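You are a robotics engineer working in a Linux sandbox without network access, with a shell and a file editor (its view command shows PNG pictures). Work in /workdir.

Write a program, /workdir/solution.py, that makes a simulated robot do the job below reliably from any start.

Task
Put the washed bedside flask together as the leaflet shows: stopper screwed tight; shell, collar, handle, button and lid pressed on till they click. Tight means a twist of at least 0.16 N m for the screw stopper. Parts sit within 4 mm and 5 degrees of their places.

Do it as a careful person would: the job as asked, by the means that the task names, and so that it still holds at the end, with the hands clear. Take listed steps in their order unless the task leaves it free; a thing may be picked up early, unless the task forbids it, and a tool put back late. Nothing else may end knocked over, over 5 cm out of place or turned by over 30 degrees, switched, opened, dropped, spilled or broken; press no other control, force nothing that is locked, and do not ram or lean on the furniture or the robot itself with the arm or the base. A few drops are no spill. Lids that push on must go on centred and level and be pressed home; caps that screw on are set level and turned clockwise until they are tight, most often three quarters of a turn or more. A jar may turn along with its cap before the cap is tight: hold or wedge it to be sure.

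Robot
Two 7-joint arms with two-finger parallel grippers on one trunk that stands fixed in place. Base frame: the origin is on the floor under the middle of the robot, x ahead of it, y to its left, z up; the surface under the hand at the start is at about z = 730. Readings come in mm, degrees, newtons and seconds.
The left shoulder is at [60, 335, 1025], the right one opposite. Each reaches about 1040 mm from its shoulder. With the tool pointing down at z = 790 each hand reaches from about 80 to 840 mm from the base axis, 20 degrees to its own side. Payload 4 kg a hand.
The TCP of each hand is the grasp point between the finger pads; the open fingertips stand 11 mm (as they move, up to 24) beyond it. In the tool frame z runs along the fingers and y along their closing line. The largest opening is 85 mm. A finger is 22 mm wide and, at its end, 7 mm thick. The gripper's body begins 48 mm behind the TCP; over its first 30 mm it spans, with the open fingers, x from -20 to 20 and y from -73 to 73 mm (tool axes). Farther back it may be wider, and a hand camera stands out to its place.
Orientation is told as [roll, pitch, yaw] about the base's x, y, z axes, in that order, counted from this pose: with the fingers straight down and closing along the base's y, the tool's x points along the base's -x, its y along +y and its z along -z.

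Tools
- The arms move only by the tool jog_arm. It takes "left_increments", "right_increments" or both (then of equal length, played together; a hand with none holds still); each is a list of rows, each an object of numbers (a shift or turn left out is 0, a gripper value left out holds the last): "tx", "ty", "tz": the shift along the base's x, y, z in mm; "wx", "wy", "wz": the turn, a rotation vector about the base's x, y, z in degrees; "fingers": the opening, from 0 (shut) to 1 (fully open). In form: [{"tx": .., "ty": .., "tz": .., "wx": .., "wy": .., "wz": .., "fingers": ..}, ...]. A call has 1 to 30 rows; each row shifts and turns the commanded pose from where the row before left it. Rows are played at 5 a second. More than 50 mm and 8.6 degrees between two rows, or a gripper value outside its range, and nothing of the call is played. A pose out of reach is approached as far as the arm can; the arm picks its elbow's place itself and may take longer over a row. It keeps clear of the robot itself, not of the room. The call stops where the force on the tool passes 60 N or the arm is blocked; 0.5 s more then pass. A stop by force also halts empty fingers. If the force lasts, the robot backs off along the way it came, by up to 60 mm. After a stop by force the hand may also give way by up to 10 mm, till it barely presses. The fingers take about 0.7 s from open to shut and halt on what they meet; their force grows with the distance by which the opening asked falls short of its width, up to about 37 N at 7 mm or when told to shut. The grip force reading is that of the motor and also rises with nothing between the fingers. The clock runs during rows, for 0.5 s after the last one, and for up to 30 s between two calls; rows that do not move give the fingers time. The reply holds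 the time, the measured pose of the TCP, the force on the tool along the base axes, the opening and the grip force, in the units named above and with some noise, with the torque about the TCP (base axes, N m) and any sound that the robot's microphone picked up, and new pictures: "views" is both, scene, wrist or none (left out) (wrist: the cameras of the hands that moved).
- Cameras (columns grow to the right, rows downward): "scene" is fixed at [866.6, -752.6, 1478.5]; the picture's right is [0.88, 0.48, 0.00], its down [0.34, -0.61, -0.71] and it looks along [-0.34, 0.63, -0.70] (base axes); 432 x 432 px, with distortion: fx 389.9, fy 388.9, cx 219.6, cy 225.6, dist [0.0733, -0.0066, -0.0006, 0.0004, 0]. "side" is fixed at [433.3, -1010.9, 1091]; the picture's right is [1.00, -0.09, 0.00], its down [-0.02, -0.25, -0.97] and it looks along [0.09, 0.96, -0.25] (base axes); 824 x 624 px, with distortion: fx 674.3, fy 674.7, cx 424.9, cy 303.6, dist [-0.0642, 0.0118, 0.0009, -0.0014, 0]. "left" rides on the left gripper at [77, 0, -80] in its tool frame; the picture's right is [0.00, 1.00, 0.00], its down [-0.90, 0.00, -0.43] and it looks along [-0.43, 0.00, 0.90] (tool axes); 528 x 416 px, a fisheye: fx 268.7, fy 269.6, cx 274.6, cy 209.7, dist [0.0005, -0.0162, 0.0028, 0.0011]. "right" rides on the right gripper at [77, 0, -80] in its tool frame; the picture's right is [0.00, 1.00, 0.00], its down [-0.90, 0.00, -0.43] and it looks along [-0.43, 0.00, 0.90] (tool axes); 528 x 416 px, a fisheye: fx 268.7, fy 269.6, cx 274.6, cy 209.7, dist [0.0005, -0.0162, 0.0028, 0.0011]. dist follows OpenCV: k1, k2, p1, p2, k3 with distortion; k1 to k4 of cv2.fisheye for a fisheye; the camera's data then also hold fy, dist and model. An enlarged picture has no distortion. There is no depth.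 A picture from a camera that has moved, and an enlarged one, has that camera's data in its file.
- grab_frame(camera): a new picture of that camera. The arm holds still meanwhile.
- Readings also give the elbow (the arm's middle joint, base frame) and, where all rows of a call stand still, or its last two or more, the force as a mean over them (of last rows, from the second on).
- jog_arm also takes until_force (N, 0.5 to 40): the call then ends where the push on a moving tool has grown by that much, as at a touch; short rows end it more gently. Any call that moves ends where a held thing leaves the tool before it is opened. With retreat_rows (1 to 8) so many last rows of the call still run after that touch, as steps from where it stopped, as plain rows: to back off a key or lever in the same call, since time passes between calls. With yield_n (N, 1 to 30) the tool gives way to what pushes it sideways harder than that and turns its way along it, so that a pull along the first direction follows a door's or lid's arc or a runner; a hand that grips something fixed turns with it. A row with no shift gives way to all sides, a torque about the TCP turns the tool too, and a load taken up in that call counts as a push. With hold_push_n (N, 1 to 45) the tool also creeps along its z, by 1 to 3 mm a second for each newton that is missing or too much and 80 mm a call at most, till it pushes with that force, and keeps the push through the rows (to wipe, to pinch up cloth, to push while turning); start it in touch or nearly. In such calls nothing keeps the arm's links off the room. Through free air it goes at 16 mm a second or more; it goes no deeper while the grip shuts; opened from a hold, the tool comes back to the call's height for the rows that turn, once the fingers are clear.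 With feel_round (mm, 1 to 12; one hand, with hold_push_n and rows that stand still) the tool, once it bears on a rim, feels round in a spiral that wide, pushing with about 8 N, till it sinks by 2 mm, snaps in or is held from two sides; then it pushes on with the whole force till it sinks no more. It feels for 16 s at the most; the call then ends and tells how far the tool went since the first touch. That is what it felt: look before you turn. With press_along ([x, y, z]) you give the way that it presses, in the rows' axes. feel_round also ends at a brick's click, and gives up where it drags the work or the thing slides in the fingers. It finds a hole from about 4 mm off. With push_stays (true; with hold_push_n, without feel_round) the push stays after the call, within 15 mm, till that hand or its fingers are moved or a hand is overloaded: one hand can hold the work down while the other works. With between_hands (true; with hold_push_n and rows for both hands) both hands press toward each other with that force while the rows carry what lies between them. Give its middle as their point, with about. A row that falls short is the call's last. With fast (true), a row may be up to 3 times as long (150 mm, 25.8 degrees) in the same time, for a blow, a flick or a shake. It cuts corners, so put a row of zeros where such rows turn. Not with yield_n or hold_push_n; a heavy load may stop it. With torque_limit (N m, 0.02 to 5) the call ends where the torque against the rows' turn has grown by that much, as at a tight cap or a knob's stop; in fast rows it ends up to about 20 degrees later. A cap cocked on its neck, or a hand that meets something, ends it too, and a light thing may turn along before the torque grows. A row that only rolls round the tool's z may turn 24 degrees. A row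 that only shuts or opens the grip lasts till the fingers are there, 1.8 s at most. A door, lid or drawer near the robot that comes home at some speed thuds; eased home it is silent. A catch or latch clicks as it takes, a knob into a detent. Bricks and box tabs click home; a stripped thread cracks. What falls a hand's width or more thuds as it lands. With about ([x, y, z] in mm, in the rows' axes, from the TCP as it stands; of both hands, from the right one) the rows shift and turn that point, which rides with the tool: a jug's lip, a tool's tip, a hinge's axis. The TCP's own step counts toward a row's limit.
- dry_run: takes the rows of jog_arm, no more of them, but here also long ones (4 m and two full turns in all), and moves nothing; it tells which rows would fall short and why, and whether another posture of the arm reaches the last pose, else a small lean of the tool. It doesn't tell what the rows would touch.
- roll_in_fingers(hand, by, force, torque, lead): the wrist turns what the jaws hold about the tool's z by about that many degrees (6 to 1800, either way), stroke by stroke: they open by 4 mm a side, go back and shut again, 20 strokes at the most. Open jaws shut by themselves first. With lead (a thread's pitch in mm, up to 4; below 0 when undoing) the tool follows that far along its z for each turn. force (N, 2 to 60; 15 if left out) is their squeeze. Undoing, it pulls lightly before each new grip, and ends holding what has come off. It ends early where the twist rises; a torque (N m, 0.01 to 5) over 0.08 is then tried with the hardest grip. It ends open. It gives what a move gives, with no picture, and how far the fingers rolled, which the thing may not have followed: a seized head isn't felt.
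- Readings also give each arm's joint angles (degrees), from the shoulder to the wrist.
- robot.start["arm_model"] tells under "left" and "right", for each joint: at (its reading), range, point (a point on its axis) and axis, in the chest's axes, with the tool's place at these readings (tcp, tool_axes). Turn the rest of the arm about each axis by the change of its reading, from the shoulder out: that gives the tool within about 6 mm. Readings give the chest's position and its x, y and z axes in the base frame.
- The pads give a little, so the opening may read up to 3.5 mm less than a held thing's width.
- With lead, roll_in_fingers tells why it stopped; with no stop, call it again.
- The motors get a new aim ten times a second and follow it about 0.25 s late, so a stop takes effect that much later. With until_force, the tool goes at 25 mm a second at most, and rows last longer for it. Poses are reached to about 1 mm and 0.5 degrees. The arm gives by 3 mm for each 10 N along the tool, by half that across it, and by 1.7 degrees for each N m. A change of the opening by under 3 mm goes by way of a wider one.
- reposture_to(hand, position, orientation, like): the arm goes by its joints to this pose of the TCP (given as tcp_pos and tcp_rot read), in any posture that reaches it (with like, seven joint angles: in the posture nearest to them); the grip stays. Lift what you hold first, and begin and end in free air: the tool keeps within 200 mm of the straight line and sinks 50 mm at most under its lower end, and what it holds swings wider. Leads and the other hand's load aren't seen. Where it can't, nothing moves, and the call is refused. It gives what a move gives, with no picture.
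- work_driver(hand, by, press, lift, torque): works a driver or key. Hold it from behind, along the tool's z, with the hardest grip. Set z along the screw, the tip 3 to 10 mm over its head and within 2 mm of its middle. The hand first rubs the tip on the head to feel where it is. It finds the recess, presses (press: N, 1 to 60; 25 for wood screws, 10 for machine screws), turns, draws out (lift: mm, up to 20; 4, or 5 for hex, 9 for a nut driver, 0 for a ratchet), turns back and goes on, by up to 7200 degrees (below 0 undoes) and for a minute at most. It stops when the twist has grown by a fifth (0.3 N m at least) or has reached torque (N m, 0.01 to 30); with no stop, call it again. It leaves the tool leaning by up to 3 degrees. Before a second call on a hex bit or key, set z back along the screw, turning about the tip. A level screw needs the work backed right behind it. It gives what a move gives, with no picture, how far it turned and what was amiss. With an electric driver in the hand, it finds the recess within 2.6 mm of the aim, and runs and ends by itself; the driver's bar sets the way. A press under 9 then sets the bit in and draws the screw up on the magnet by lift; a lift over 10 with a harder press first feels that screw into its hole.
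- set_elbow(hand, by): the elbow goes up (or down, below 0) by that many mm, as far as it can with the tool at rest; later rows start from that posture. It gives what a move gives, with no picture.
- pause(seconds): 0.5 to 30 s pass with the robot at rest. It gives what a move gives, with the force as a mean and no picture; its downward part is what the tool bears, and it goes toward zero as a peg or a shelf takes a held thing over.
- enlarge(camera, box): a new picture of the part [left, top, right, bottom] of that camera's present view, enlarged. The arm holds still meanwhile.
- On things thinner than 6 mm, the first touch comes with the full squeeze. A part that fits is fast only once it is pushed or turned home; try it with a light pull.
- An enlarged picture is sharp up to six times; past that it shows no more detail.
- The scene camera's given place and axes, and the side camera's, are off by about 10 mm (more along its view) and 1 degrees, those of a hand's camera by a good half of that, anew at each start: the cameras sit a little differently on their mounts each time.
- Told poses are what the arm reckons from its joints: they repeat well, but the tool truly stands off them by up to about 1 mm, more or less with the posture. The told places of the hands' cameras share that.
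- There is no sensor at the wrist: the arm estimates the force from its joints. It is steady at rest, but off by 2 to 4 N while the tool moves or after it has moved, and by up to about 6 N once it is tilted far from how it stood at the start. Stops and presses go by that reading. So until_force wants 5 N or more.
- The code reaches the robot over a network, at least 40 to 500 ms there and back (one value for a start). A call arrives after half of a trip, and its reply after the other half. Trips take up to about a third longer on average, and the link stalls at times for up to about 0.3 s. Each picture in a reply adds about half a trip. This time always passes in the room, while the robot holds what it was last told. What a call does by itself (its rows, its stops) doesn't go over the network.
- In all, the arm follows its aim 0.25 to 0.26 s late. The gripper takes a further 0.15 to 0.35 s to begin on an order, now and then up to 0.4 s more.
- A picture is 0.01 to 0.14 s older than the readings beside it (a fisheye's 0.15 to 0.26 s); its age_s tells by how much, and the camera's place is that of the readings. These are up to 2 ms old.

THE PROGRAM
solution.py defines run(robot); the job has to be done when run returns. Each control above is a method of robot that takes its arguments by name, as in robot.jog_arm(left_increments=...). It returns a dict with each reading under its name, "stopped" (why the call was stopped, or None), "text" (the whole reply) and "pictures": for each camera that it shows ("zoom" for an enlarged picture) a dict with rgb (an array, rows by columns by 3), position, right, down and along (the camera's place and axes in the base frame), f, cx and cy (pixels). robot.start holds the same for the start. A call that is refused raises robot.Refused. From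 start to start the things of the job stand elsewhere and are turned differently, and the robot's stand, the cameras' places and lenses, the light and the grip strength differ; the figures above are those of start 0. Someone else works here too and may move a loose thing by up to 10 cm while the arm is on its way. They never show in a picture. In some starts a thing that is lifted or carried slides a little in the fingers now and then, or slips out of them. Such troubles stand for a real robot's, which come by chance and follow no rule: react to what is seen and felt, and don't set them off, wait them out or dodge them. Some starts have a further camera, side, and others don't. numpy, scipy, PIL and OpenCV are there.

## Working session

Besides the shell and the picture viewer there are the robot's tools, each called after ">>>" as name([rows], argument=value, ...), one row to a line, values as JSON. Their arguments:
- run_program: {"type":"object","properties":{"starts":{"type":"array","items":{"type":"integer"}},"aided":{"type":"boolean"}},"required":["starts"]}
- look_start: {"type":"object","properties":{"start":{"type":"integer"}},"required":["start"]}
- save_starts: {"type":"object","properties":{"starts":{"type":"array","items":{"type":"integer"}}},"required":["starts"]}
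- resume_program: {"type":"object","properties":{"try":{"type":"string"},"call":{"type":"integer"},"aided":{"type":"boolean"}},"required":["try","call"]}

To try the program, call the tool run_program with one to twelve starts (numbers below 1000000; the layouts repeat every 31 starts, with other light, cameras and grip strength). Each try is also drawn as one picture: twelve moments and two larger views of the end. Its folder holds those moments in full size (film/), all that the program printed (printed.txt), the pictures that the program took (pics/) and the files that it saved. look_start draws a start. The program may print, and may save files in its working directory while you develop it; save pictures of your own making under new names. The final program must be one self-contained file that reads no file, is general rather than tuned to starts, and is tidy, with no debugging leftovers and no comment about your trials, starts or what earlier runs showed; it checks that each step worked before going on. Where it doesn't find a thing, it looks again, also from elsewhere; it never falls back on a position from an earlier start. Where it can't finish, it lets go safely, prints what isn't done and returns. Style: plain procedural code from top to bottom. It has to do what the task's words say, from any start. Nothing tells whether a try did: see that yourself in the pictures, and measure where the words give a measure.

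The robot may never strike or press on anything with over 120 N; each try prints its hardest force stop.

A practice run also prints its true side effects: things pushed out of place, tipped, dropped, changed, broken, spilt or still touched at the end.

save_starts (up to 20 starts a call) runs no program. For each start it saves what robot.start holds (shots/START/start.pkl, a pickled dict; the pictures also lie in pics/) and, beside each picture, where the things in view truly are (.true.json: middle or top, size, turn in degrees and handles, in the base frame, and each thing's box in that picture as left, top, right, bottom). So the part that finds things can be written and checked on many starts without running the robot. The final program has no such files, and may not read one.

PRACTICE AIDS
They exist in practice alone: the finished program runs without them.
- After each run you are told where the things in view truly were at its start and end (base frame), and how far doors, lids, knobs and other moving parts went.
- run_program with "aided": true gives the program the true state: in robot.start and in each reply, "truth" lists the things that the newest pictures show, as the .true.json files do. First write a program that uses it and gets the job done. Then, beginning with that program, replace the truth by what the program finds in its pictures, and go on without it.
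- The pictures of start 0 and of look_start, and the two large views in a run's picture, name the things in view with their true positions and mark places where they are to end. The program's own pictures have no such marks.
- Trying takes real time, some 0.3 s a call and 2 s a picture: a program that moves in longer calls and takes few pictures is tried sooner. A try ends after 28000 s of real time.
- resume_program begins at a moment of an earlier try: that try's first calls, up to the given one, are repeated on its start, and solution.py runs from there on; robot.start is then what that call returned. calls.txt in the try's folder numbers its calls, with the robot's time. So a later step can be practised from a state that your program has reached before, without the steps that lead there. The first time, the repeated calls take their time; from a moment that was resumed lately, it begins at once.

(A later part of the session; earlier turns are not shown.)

>>> run_program(starts=[160,161,162,163,164,165,166,167,168,169,206])

```text
start 160: the program ran to its end; ended at 757 s after 343 calls; force stops 0; side effects: none; picture: runs/046_start160/film.png
truly, at the start (base frame, mm): flask foot middle [615.0, 46.0, 741.0], turned 125.0 degrees; rubber cushion middle [809.0, -183.0, 742.0], turned 116.0 degrees; glass liner middle [823.0, -26.0, 811.0], turned 93.0 degrees; cork spacer middle [694.0, -20.0, 740.0], turned 134.0 degrees; neck seal middle [461.0, -52.0, 737.0], turned -130.0 degrees; tea strainer middle [716.0, -158.0, 764.0], turned 92.0 degrees; steel shell middle [586.0, 170.0, 805.0], turned 28.0 degrees; spout collar middle [732.0, 98.0, 762.0], turned 46.0 degrees; flask handle middle [591.0, -125.0, 788.0], turned -66.0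 degrees; screw stopper middle [664.0, -232.0, 747.0], turned -12.0 degrees; pour button middle [652.0, -87.0, 741.0], turned -50.0 degrees; steel lid middle [805.0, -302.0, 753.0], turned 59.0 degrees; leaflet middle [893.0, 182.0, 863.0], turned -42.0 degrees
truly, at the end (base frame, mm): flask foot middle [528.0, 32.0, 741.0], turned 109.0 degrees; rubber cushion middle [528.0, 32.0, 754.0], turned 114.0 degrees; glass liner middle [528.0, 31.0, 847.0], turned 106.0 degrees; cork spacer middle [528.0, 31.0, 897.0], turned 147.0 degrees; neck seal middle [528.0, 31.0, 925.0], turned -116.0 degrees; tea strainer middle [528.0, 32.0, 922.0], turned 122.0 degrees; steel shell middle [528.0, 32.0, 817.0], turned 12.0 degrees; spout collar middle [528.0, 28.0, 914.0], turned -76.0 degrees; flask handle middle [542.0, -30.0, 865.0], turned -76.0 degrees; screw stopper middle [528.0, 32.0, 955.0], turned -164.0 degrees; pour button middle [528.0, 32.0, 973.0], turned -34.0 degrees; steel lid middle [528.0, 32.0, 970.0], turned 89.0 degrees; door lever middle [679.0, 695.0, 1021.0], turned to -0.0 degrees (shut 0.0, open 40.0)
truly, parts that move: room light switch rocker turns from -7 (shut) to 7 (open) degrees: 7 at the start, 7 to 7 on the way, 7 at the end; door lever turns from 0 (shut) to 40 (open) degrees: -0 at the start, -0 to -0 on the way, -0 at the end
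The flask is put together.

start 161: the program ran to its end; ended at 907 s after 382 calls; force stops 0; side effects: none; picture: runs/046_start161/film.png
truly, at the start (base frame, mm): flask foot middle [639.0, -81.0, 741.0], turned -144.0 degrees; rubber cushion middle [419.0, -66.0, 742.0], turned -106.0 degrees; glass liner middle [789.0, -29.0, 811.0], turned -29.0 degrees; cork spacer middle [549.0, -12.0, 740.0], turned 41.0 degrees; neck seal middle [675.0, 60.0, 737.0], turned 10.0 degrees; tea strainer middle [573.0, 75.0, 764.0], turned 154.0 degrees; steel shell middle [462.0, 92.0, 805.0], turned 31.0 degrees; spout collar middle [757.0, -192.0, 762.0], turned -42.0 degrees; flask handle middle [944.0, -166.0, 788.0], turned -58.0 degrees; screw stopper middle [566.0, -167.0, 747.0], turned -82.0 degrees; pour button middle [636.0, -188.0, 741.0], turned -143.0 degrees; steel lid middle [662.0, -326.0, 753.0], turned 80.0 degrees; leaflet middle [813.0, 202.0, 863.0], turned -53.0 degrees
truly, at the end (base frame, mm): flask foot middle [496.0, -93.0, 741.0], turned -126.0 degrees; rubber cushion middle [496.0, -94.0, 754.0], turned -119.0 degrees; glass liner middle [496.0, -93.0, 847.0], turned 3.0 degrees; cork spacer middle [496.0, -93.0, 897.0], turned 44.0 degrees; neck seal middle [496.0, -93.0, 925.0], turned -2.0 degrees; tea strainer middle [496.0, -94.0, 922.0], turned 141.0 degrees; steel shell middle [496.0, -93.0, 817.0], turned 18.0 degrees; spout collar middle [497.0, -90.0, 914.0], turned 77.0 degrees; flask handle middle [510.0, -32.0, 865.0], turned 78.0 degrees; screw stopper middle [496.0, -93.0, 955.0], turned 114.0 degrees; pour button middle [496.0, -93.0, 973.0], turned -127.0 degrees; steel lid middle [496.0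, -93.0, 970.0], turned 110.0 degrees; door lever middle [644.0, 660.0, 1021.0], turned to -0.0 degrees (shut 0.0, open 40.0); door middle [440.0, 864.0, 999.0], turned to 0.0 degrees (shut 0.0, open 100.0)
truly, parts that move: room light switch rocker turns from -7 (shut) to 7 (open) degrees: 7 at the start, 7 to 7 on the way, 7 at the end; door lever turns from 0 (shut) to 40 (open) degrees: -0 at the start, -0 to -0 on the way, -0 at the end; door turns from 0 (shut) to 100 (open) degrees: 0 at the start, 0 to 0 on the way, 0 at the end
foot: it is not where it was
The flask is put together.

start 162: the program ran to its end; ended at 678 s after 329 calls; force stops 0; side effects: none; picture: runs/046_start162/film.png
truly, at the start (base frame, mm): flask foot middle [325.0, -157.0, 741.0], turned -137.0 degrees; rubber cushion middle [387.0, 168.0, 742.0], turned 54.0 degrees; glass liner middle [338.0, 14.0, 811.0], turned -37.0 degrees; cork spacer middle [452.0, 44.0, 740.0], turned -54.0 degrees; neck seal middle [307.0, 126.0, 737.0], turned 22.0 degrees; tea strainer middle [481.0, -305.0, 764.0], turned 31.0 degrees; steel shell middle [614.0, 112.0, 805.0], turned -126.0 degrees; spout collar middle [363.0, -294.0, 762.0], turned 43.0 degrees; flask handle middle [453.0, -412.0, 788.0], turned -36.0 degrees; screw stopper middle [492.0, -117.0, 747.0], turned -165.0 degrees; pour button middle [550.0, -47.0, 741.0], turned -146.0 degrees; steel lid middle [383.0, -441.0, 753.0], turned 3.0 degrees; shampoo bottle middle [490.0, -555.0, 794.0], turned -85.0 degrees; shower gel bottle middle [360.0, -550.0, 794.0], turned -87.0 degrees; leaflet middle [738.0, -197.0, 863.0], turned -96.0 degrees; drip dish middle [585.0, -615.0, 739.0], turned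 -88.0 degrees
truly, at the end (base frame, mm): flask foot middle [395.0, -155.0, 741.0], turned -138.0 degrees; rubber cushion middle [395.0, -156.0, 754.0], turned 23.0 degrees; glass liner middle [395.0, -155.0, 847.0], turned -38.0 degrees; cork spacer middle [395.0, -155.0, 897.0], turned -69.0 degrees; neck seal middle [395.0, -155.0, 925.0], turned -9.0 degrees; tea strainer middle [395.0, -155.0, 922.0], turned 59.0 degrees; steel shell middle [395.0, -155.0, 817.0], turned -159.0 degrees; spout collar middle [395.0, -159.0, 914.0], turned -76.0 degrees; flask handle middle [410.0, -217.0, 865.0], turned -75.0 degrees; screw stopper middle [395.0, -155.0, 955.0], turned 14.0 degrees; pour button middle [395.0, -155.0, 973.0], turned -146.0 degrees; steel lid middle [395.0, -155.0, 970.0], turned 47.0 degrees; shampoo bottle middle [490.0, -555.0, 794.0], turned -85.0 degrees; shower gel bottle middle [360.0, -550.0, 794.0], turned -87.0 degrees; conditioner bottle middle [365.0, -640.0, 794.0], turned -96.0 degrees; drip dish middle [585.0, -615.0, 739.0], turned -88.0 degrees
truly, parts that move: room light switch rocker turns from -7 (shut) to 7 (open) degrees: 7 at the start, 7 to 7 on the way, 7 at the end
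collar: it is turned differently
The flask is put together.

start 163: the program ran to its end; ended at 843 s after 369 calls; force stops 0; side effects: none; picture: runs/046_start163/film.png
truly, at the start (base frame, mm): flask foot middle [709.0, -146.0, 741.0], turned 95.0 degrees; rubber cushion middle [323.0, 2.0, 742.0], turned -21.0 degrees; glass liner middle [405.0, 118.0, 811.0], turned 55.0 degrees; cork spacer middle [484.0, -155.0, 740.0], turned 126.0 degrees; neck seal middle [509.0, 76.0, 737.0], turned -28.0 degrees; tea strainer middle [799.0, -432.0, 764.0], turned 21.0 degrees; steel shell middle [539.0, -26.0, 805.0], turned 148.0 degrees; spout collar middle [858.0, -319.0, 762.0], turned 159.0 degrees; flask handle middle [629.0, -313.0, 788.0], turned 56.0 degrees; screw stopper middle [606.0, -179.0, 747.0], turned -42.0 degrees; pour button middle [683.0, -243.0, 741.0], turned 72.0 degrees; steel lid middle [729.0, -355.0, 753.0], turned 115.0 degrees
truly, at the end (base frame, mm): flask foot middle [403.0, -64.0, 741.0], turned 143.0 degrees; rubber cushion middle [403.0, -64.0, 754.0], turned -36.0 degrees; glass liner middle [403.0, -65.0, 847.0], turned 41.0 degrees; cork spacer middle [403.0, -64.0, 897.0], turned 145.0 degrees; neck seal middle [403.0, -64.0, 925.0], turned -29.0 degrees; tea strainer middle [403.0, -64.0, 922.0], turned 53.0 degrees; steel shell middle [403.0, -64.0, 817.0], turned 147.0 degrees; spout collar middle [401.0, -60.0, 914.0], turned 116.0 degrees; flask handle middle [375.0, -7.0, 865.0], turned 117.0 degrees; screw stopper middle [403.0, -64.0, 955.0], turned 159.0 degrees; pour button middle [403.0, -64.0, 973.0], turned 102.0 degrees; steel lid middle [403.0, -63.0, 971.0], turned 161.0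 degrees; door lever middle [609.0, 625.0, 1021.0], turned to -0.0 degrees (shut 0.0, open 40.0); door middle [404.0, 829.0, 999.0], turned to 0.0 degrees (shut 0.0, open 100.0); room light switch rocker middle [838.0, 343.0, 1243.0], turned to 7.0 degrees (shut -7.0, open 7.0)
truly, parts that move: room light switch rocker turns from -7 (shut) to 7 (open) degrees: 7 at the start, 7 to 7 on the way, 7 at the end; door lever turns from 0 (shut) to 40 (open) degrees: -0 at the start, -0 to -0 on the way, -0 at the end; door turns from 0 (shut) to 100 (open) degrees: 0 at the start, 0 to 0 on the way, 0 at the end
foot: it is not where it was
liner: it has slid in the fingers
liner: it has slid in the fingers
collar: it is turned differently
lid: it has slid in the fingers
The flask is put together.

start 164: the program ran to its end; ended at 684 s after 343 calls; force stops 0; side effects: none; picture: runs/046_start164/film.png
truly, at the start (base frame, mm): flask foot middle [454.0, -88.0, 741.0], turned -122.0 degrees; rubber cushion middle [488.0, -232.0, 742.0], turned -47.0 degrees; glass liner middle [516.0, 76.0, 811.0], turned 106.0 degrees; cork spacer middle [328.0, -2.0, 740.0], turned 111.0 degrees; neck seal middle [433.0, 11.0, 737.0], turned 7.0 degrees; tea strainer middle [378.0, 130.0, 764.0], turned 12.0 degrees; steel shell middle [648.0, 168.0, 805.0], turned 45.0 degrees; spout collar middle [619.0, -210.0, 762.0], turned 108.0 degrees; flask handle middle [419.0, -426.0, 788.0], turned 21.0 degrees; screw stopper middle [326.0, -218.0, 747.0], turned 97.0 degrees; pour button middle [529.0, -309.0, 741.0], turned -157.0 degrees; steel lid middle [344.0, -314.0, 753.0], turned 177.0 degrees; shower gel bottle middle [410.0, -500.0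, 794.0], turned -87.0 degrees; shampoo bottle middle [540.0, -505.0, 794.0], turned -85.0 degrees; conditioner bottle middle [415.0, -590.0, 794.0], turned -96.0 degrees; drip dish middle [635.0, -565.0, 739.0], turned -88.0 degrees
truly, at the end (base frame, mm): flask foot middle [453.0, -88.0, 741.0], turned -122.0 degrees; rubber cushion middle [453.0, -88.0, 754.0], turned -60.0 degrees; glass liner middle [453.0, -87.0, 847.0], turned 91.0 degrees; cork spacer middle [453.0, -88.0, 897.0], turned 110.0 degrees; neck seal middle [453.0, -88.0, 925.0], turned -9.0 degrees; tea strainer middle [453.0, -88.0, 922.0], turned -18.0 degrees; steel shell middle [453.0, -88.0, 817.0], turned 14.0 degrees; spout collar middle [451.0, -85.0, 914.0], turned 119.0 degrees; flask handle middle [422.0, -33.0, 865.0], turned 120.0 degrees; screw stopper middle [453.0, -88.0, 955.0], turned -68.0 degrees; pour button middle [453.0, -88.0, 973.0], turned -127.0 degrees; steel lid middle [453.0, -88.0, 970.0], turned -152.0 degrees; shower gel bottle middle [410.0, -500.0, 794.0], turned -87.0 degrees; shampoo bottle middle [540.0, -505.0, 794.0], turned -85.0 degrees; conditioner bottle middle [415.0, -590.0, 794.0], turned -96.0 degrees; drip dish middle [635.0, -565.0, 739.0], turned -88.0 degrees
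cushion: it is not where it was
The flask is put together.

start 165: the program ran to its end; ended at 720 s after 370 calls; force stops 0; side effects: none; picture: runs/046_start165/film.png
truly, at the start (base frame, mm): flask foot middle [514.0, -17.0, 741.0], turned -18.0 degrees; rubber cushion middle [537.0, -168.0, 742.0], turned 56.0 degrees; glass liner middle [651.0, 78.0, 811.0], turned 36.0 degrees; cork spacer middle [663.0, -106.0, 740.0], turned -146.0 degrees; neck seal middle [318.0, 51.0, 737.0], turned 95.0 degrees; tea strainer middle [580.0, 181.0, 764.0], turned -122.0 degrees; steel shell middle [406.0, 111.0, 805.0], turned -75.0 degrees; spout collar middle [754.0, -25.0, 762.0], turned -116.0 degrees; flask handle middle [906.0, -102.0, 788.0], turned -84.0 degrees; screw stopper middle [674.0, -257.0, 747.0], turned -2.0 degrees; pour button middle [604.0, -210.0, 741.0], turned -10.0 degrees; steel lid middle [757.0, -198.0, 753.0], turned 160.0 degrees; leaflet middle [785.0, 265.0, 863.0], turned -55.0 degrees
truly, at the end (base frame, mm): flask foot middle [514.0, -16.0, 741.0], turned -17.0 degrees; rubber cushion middle [514.0, -16.0, 754.0], turned 71.0 degrees; glass liner middle [514.0, -16.0, 847.0], turned 22.0 degrees; cork spacer middle [514.0, -16.0, 897.0], turned -131.0 degrees; neck seal middle [514.0, -16.0, 925.0], turned 81.0 degrees; tea strainer middle [514.0, -16.0, 922.0], turned -135.0 degrees; steel shell middle [514.0, -16.0, 817.0], turned -90.0 degrees; spout collar middle [513.0, -20.0, 914.0], turned -105.0 degrees; flask handle middle [498.0, -78.0, 865.0], turned -105.0 degrees; screw stopper middle [514.0, -16.0, 955.0], turned -152.0 degrees; pour button middle [514.0, -16.0, 973.0], turned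 6.0 degrees; steel lid middle [514.0, -17.0, 971.0], turned -170.0 degrees; door lever middle [609.0, 695.0, 1021.0], turned to -0.0 degrees (shut 0.0, open 40.0); room light switch rocker middle [838.0, 414.0, 1243.0], turned to 7.0 degrees (shut -7.0, open 7.0)
truly, parts that move: room light switch rocker turns from -7 (shut) to 7 (open) degrees: 7 at the start, 7 to 7 on the way, 7 at the end; door lever turns from 0 (shut) to 40 (open) degrees: -0 at the start, -0 to -0 on the way, -0 at the end
cushion: it is not where it was
The flask is put together.

start 166: the program ran to its end; ended at 702 s after 328 calls; force stops 0; side effects: none; picture: runs/046_start166/film.png
truly, at the start (base frame, mm): flask foot middle [335.0, 75.0, 741.0], turned 77.0 degrees; rubber cushion middle [245.0, -127.0, 742.0], turned 52.0 degrees; glass liner middle [511.0, 172.0, 811.0], turned 107.0 degrees; cork spacer middle [608.0, 324.0, 740.0], turned 154.0 degrees; neck seal middle [256.0, 292.0, 737.0], turned -75.0 degrees; tea strainer middle [273.0, 177.0, 764.0], turned -65.0 degrees; steel shell middle [419.0, 269.0, 805.0], turned 79.0 degrees; spout collar middle [507.0, 45.0, 762.0], turned 29.0 degrees; flask handle middle [385.0, -48.0, 788.0], turned -65.0 degrees; screw stopper middle [524.0, -288.0, 747.0], turned -179.0 degrees; pour button middle [306.0, -6.0, 741.0], turned 150.0 degrees; steel lid middle [343.0, -202.0, 753.0], turned -73.0 degrees; leaflet middle [736.0, 7.0, 863.0], turned -100.0 degrees; shampoo bottle middle [440.0, -405.0, 794.0], turned -85.0 degrees; shower gel bottle middle [310.0, -400.0, 794.0], turned -87.0 degrees
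truly, at the end (base frame, mm): flask foot middle [509.0, -90.0, 741.0], turned 47.0 degrees; rubber cushion middle [509.0, -90.0, 754.0], turned 80.0 degrees; glass liner middle [509.0, -90.0, 847.0], turned 53.0 degrees; cork spacer middle [509.0, -90.0, 897.0], turned 108.0 degrees; neck seal middle [509.0, -90.0, 925.0], turned -114.0 degrees; tea strainer middle [509.0, -90.0, 922.0], turned -106.0 degrees; steel shell middle [509.0, -90.0, 817.0], turned 48.0 degrees; spout collar middle [509.0, -94.0, 914.0], turned -90.0 degrees; flask handle middle [508.0, -153.0, 865.0], turned -91.0 degrees; screw stopper middle [509.0, -90.0, 955.0], turned 30.0 degrees; pour button middle [509.0, -90.0, 973.0], turned 120.0 degrees; steel lid middle [509.0, -90.0, 970.0], turned -58.0 degrees; shampoo bottle middle [440.0, -405.0, 794.0], turned -85.0 degrees; conditioner bottle middle [315.0, -490.0, 794.0], turned -96.0 degrees; shower gel bottle middle [310.0, -400.0, 794.0], turned -87.0 degrees; drip dish middle [535.0, -465.0, 739.0], turned -88.0 degrees
truly, parts that move: room light switch rocker turns from -7 (shut) to 7 (open) degrees: 7 at the start, 7 to 7 on the way, 7 at the end
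The flask is put together.

start 167: the program ran to its end; ended at 971 s after 421 calls; force stops 0; side effects: none; picture: runs/046_start167/film.png
truly, at the start (base frame, mm): flask foot middle [519.0, 62.0, 741.0], turned 158.0 degrees; rubber cushion middle [746.0, -263.0, 742.0], turned 153.0 degrees; glass liner middle [484.0, 206.0, 811.0], turned -163.0 degrees; cork spacer middle [654.0, -124.0, 740.0], turned -34.0 degrees; neck seal middle [411.0, 29.0, 737.0], turned 1.0 degrees; tea strainer middle [603.0, -184.0, 764.0], turned -124.0 degrees; steel shell middle [598.0, -31.0, 805.0], turned 48.0 degrees; spout collar middle [757.0, -46.0, 762.0], turned 145.0 degrees; flask handle middle [945.0, -158.0, 788.0], turned 43.0 degrees; screw stopper middle [661.0, -317.0, 747.0], turned -176.0 degrees; pour button middle [531.0, -180.0, 741.0], turned -13.0 degrees; steel lid middle [828.0, -335.0, 753.0], turned -70.0 degrees; shower gel bottle middle [856.0, -417.0, 794.0], turned -42.0 degrees; shampoo bottle middle [951.0, -329.0, 794.0], turned -40.0 degrees
truly, at the end (base frame, mm): flask foot middle [518.0, 64.0, 741.0], turned 157.0 degrees; rubber cushion middle [518.0, 64.0, 754.0], turned -171.0 degrees; glass liner middle [518.0, 64.0, 847.0], turned -178.0 degrees; cork spacer middle [518.0, 64.0, 897.0], turned -19.0 degrees; neck seal middle [518.0, 64.0, 925.0], turned 1.0 degrees; tea strainer middle [518.0, 64.0, 922.0], turned -96.0 degrees; steel shell middle [518.0, 64.0, 817.0], turned 62.0 degrees; spout collar middle [517.0, 67.0, 914.0], turned 105.0 degrees; flask handle middle [502.0, 125.0, 865.0], turned 105.0 degrees; screw stopper middle [518.0, 64.0, 955.0], turned 49.0 degrees; pour button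 middle [518.0, 64.0, 973.0], turned 17.0 degrees; steel lid middle [518.0, 64.0, 970.0], turned -25.0 degrees; door lever middle [609.0, 695.0, 1021.0], turned to -0.0 degrees (shut 0.0, open 40.0); room light switch rocker middle [838.0, 414.0, 1243.0], turned to 7.0 degrees (shut -7.0, open 7.0)
truly, parts that move: room light switch rocker turns from -7 (shut) to 7 (open) degrees: 7 at the start, 7 to 7 on the way, 7 at the end; door lever turns from 0 (shut) to 40 (open) degrees: -0 at the start, -0 to -0 on the way, -0 at the end
collar: it has slid in the fingers
handle: it has slid in the fingers
handle: it has slid in the fingers
handle: it is not where it was
The flask is put together.

start 168: the program ran to its end; ended at 809 s after 341 calls; force stops 0; side effects: none; picture: runs/046_start168/film.png
truly, at the start (base frame, mm): flask foot middle [557.0, 42.0, 741.0], turned 123.0 degrees; rubber cushion middle [555.0, -160.0, 742.0], turned -79.0 degrees; glass liner middle [609.0, 215.0, 811.0], turned 81.0 degrees; cork spacer middle [398.0, 186.0, 740.0], turned -148.0 degrees; neck seal middle [315.0, 128.0, 737.0], turned 42.0 degrees; tea strainer middle [430.0, 83.0, 764.0], turned -5.0 degrees; steel shell middle [503.0, 264.0, 805.0], turned -47.0 degrees; spout collar middle [647.0, -70.0, 762.0], turned 91.0 degrees; flask handle middle [710.0, -160.0, 788.0], turned 49.0 degrees; screw stopper middle [730.0, -2.0, 747.0], turned -30.0 degrees; pour button middle [689.0, 91.0, 741.0], turned 12.0 degrees; steel lid middle [854.0, -230.0, 753.0], turned -168.0 degrees; leaflet middle [819.0, 308.0, 863.0], turned -52.0 degrees; door lever middle [609.0, 766.0, 1021.0], turned to -0.0 degrees (shut 0.0, open 40.0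); room light switch rocker middle [838.0, 485.0, 1243.0], turned to 7.0 degrees (shut -7.0, open 7.0)
truly, at the end (base frame, mm): flask foot middle [555.0, 42.0, 741.0], turned 123.0 degrees; rubber cushion middle [555.0, 43.0, 754.0], turned -63.0 degrees; glass liner middle [555.0, 43.0, 847.0], turned 66.0 degrees; cork spacer middle [555.0, 43.0, 897.0], turned -162.0 degrees; neck seal middle [555.0, 43.0, 925.0], turned 13.0 degrees; tea strainer middle [555.0, 42.0, 922.0], turned -2.0 degrees; steel shell middle [555.0, 42.0, 817.0], turned -61.0 degrees; spout collar middle [554.0, 46.0, 914.0], turned 106.0 degrees; flask handle middle [538.0, 103.0, 865.0], turned 106.0 degrees; screw stopper middle [555.0, 42.0, 955.0], turned 150.0 degrees; pour button middle [555.0, 42.0, 973.0], turned -2.0 degrees; steel lid middle [555.0, 42.0, 970.0], turned -137.0 degrees; door lever middle [609.0, 766.0, 1021.0], turned to -0.0 degrees (shut 0.0, open 40.0); room light switch rocker middle [838.0, 485.0, 1243.0], turned to 7.0 degrees (shut -7.0, open 7.0)
truly, parts that move: door lever turns from 0 (shut) to 40 (open) degrees: -0 at the start, -0 to -0 on the way, -0 at the end; room light switch rocker turns from -7 (shut) to 7 (open) degrees: 7 at the start, 7 to 7 on the way, 7 at the end
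The flask is put together.

start 169: the program ran to its end; ended at 583 s after 278 calls; force stops 0; side effects: none; picture: runs/046_start169/film.png
truly, at the start (base frame, mm): flask foot middle [505.0, -50.0, 741.0], turned -90.0 degrees; rubber cushion middle [429.0, -44.0, 742.0], turned 89.0 degrees; glass liner middle [641.0, 95.0, 811.0], turned -10.0 degrees; cork spacer middle [531.0, 141.0, 740.0], turned 174.0 degrees; neck seal middle [423.0, 133.0, 737.0], turned -170.0 degrees; tea strainer middle [558.0, 60.0, 764.0], turned 128.0 degrees; steel shell middle [602.0, -187.0, 805.0], turned -42.0 degrees; spout collar middle [629.0, -43.0, 762.0], turned -93.0 degrees; flask handle middle [354.0, -40.0, 788.0], turned 162.0 degrees; screw stopper middle [342.0, 53.0, 747.0], turned 12.0 degrees; pour button middle [442.0, -213.0, 741.0], turned -7.0 degrees; steel lid middle [406.0, -304.0, 753.0], turned 16.0 degrees; shampoo bottle middle [540.0, -505.0, 794.0], turned -85.0 degrees; shower gel bottle middle [410.0, -500.0, 794.0], turned -87.0 degrees; drip dish middle [635.0, -565.0, 739.0], turned -88.0 degrees; conditioner bottle middle [415.0, -590.0, 794.0], turned -96.0 degrees
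truly, at the end (base frame, mm): flask foot middle [504.0, -50.0, 741.0], turned -91.0 degrees; rubber cushion middle [505.0, -50.0, 754.0], turned 89.0 degrees; glass liner middle [505.0, -50.0, 847.0], turned -26.0 degrees; cork spacer middle [505.0, -50.0, 897.0], turned 157.0 degrees; neck seal middle [505.0, -50.0, 925.0], turned 174.0 degrees; tea strainer middle [505.0, -50.0, 922.0], turned 125.0 degrees; steel shell middle [504.0, -50.0, 817.0], turned -28.0 degrees; spout collar middle [502.0, -53.0, 914.0], turned -121.0 degrees; flask handle middle [472.0, -104.0, 865.0], turned -121.0 degrees; screw stopper middle [504.0, -50.0, 955.0], turned 176.0 degrees; pour button middle [504.0, -50.0, 973.0], turned 8.0 degrees; steel lid middle [504.0, -49.0, 971.0], turned 47.0 degrees; shower gel bottle middle [410.0, -500.0, 794.0], turned -87.0 degrees; shampoo bottle middle [540.0, -505.0, 794.0], turned -85.0 degrees; conditioner bottle middle [415.0, -590.0, 794.0], turned -96.0 degrees; drip dish middle [635.0, -565.0, 739.0], turned -88.0 degrees
The flask is put together.

start 206: the program ran to its end; ended at 781 s after 348 calls; force stops 0; side effects: none; picture: runs/046_start206/film.png
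truly, at the start (base frame, mm): flask foot middle [497.0, 271.0, 741.0], turned 49.0 degrees; rubber cushion middle [652.0, -119.0, 742.0], turned -94.0 degrees; glass liner middle [590.0, 199.0, 811.0], turned -92.0 degrees; cork spacer middle [731.0, 161.0, 740.0], turned -61.0 degrees; neck seal middle [457.0, -12.0, 737.0], turned -176.0 degrees; tea strainer middle [704.0, -59.0, 764.0], turned -40.0 degrees; steel shell middle [448.0, 134.0, 805.0], turned -145.0 degrees; spout collar middle [586.0, 36.0, 762.0], turned -38.0 degrees; flask handle middle [786.0, -104.0, 788.0], turned -180.0 degrees; screw stopper middle [551.0, -71.0, 747.0], turned -155.0 degrees; pour button middle [828.0, 33.0, 741.0], turned 160.0 degrees; steel lid middle [851.0, -218.0, 753.0], turned 142.0 degrees; door lever middle [644.0, 801.0, 1021.0], turned to -0.0 degrees (shut 0.0, open 40.0); room light switch rocker middle [874.0, 520.0, 1243.0], turned to 7.0 degrees (shut -7.0, open 7.0); leaflet middle [929.0, 247.0, 863.0], turned -38.0 degrees
truly, at the end (base frame, mm): flask foot middle [497.0, 273.0, 741.0], turned 49.0 degrees; rubber cushion middle [497.0, 273.0, 754.0], turned -169.0 degrees; glass liner middle [497.0, 272.0, 847.0], turned -92.0 degrees; cork spacer middle [497.0, 273.0, 897.0], turned -46.0 degrees; neck seal middle [497.0, 272.0, 925.0], turned -146.0 degrees; tea strainer middle [497.0, 272.0, 922.0], turned -47.0 degrees; steel shell middle [497.0, 273.0, 817.0], turned -130.0 degrees; spout collar middle [497.0, 276.0, 914.0], turned 90.0 degrees; flask handle middle [497.0, 336.0, 865.0], turned 90.0 degrees; screw stopper middle [497.0, 273.0, 955.0], turned 57.0 degrees; pour button middle [497.0, 273.0, 973.0], turned 145.0 degrees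; steel lid middle [497.0, 273.0, 970.0], turned -158.0 degrees; door lever middle [644.0, 801.0, 1021.0], turned to -0.0 degrees (shut 0.0, open 40.0)
truly, parts that move: door lever turns from 0 (shut) to 40 (open) degrees: -0 at the start, -0 to -0 on the way, -0 at the end; room light switch rocker turns from -7 (shut) to 7 (open) degrees: 7 at the start, 7 to 7 on the way, 7 at the end
stopper: it is not where it was
The flask is put together.
```

```bash
cd /workdir; cmp solution.py solution_045.py && echo same; wc -l solution.py; ls runs | tail -15; grep -n "open(\|pickle\|truth\|imwrite\|\.save" solution.py | head
```

```text
same
1944 solution.py
045_start187
045_start188
045_start189
045_start190
046_start160
046_start161
046_start162
046_start163
046_start164
046_start165
046_start166
046_start167
046_start168
046_start169
046_start206
```

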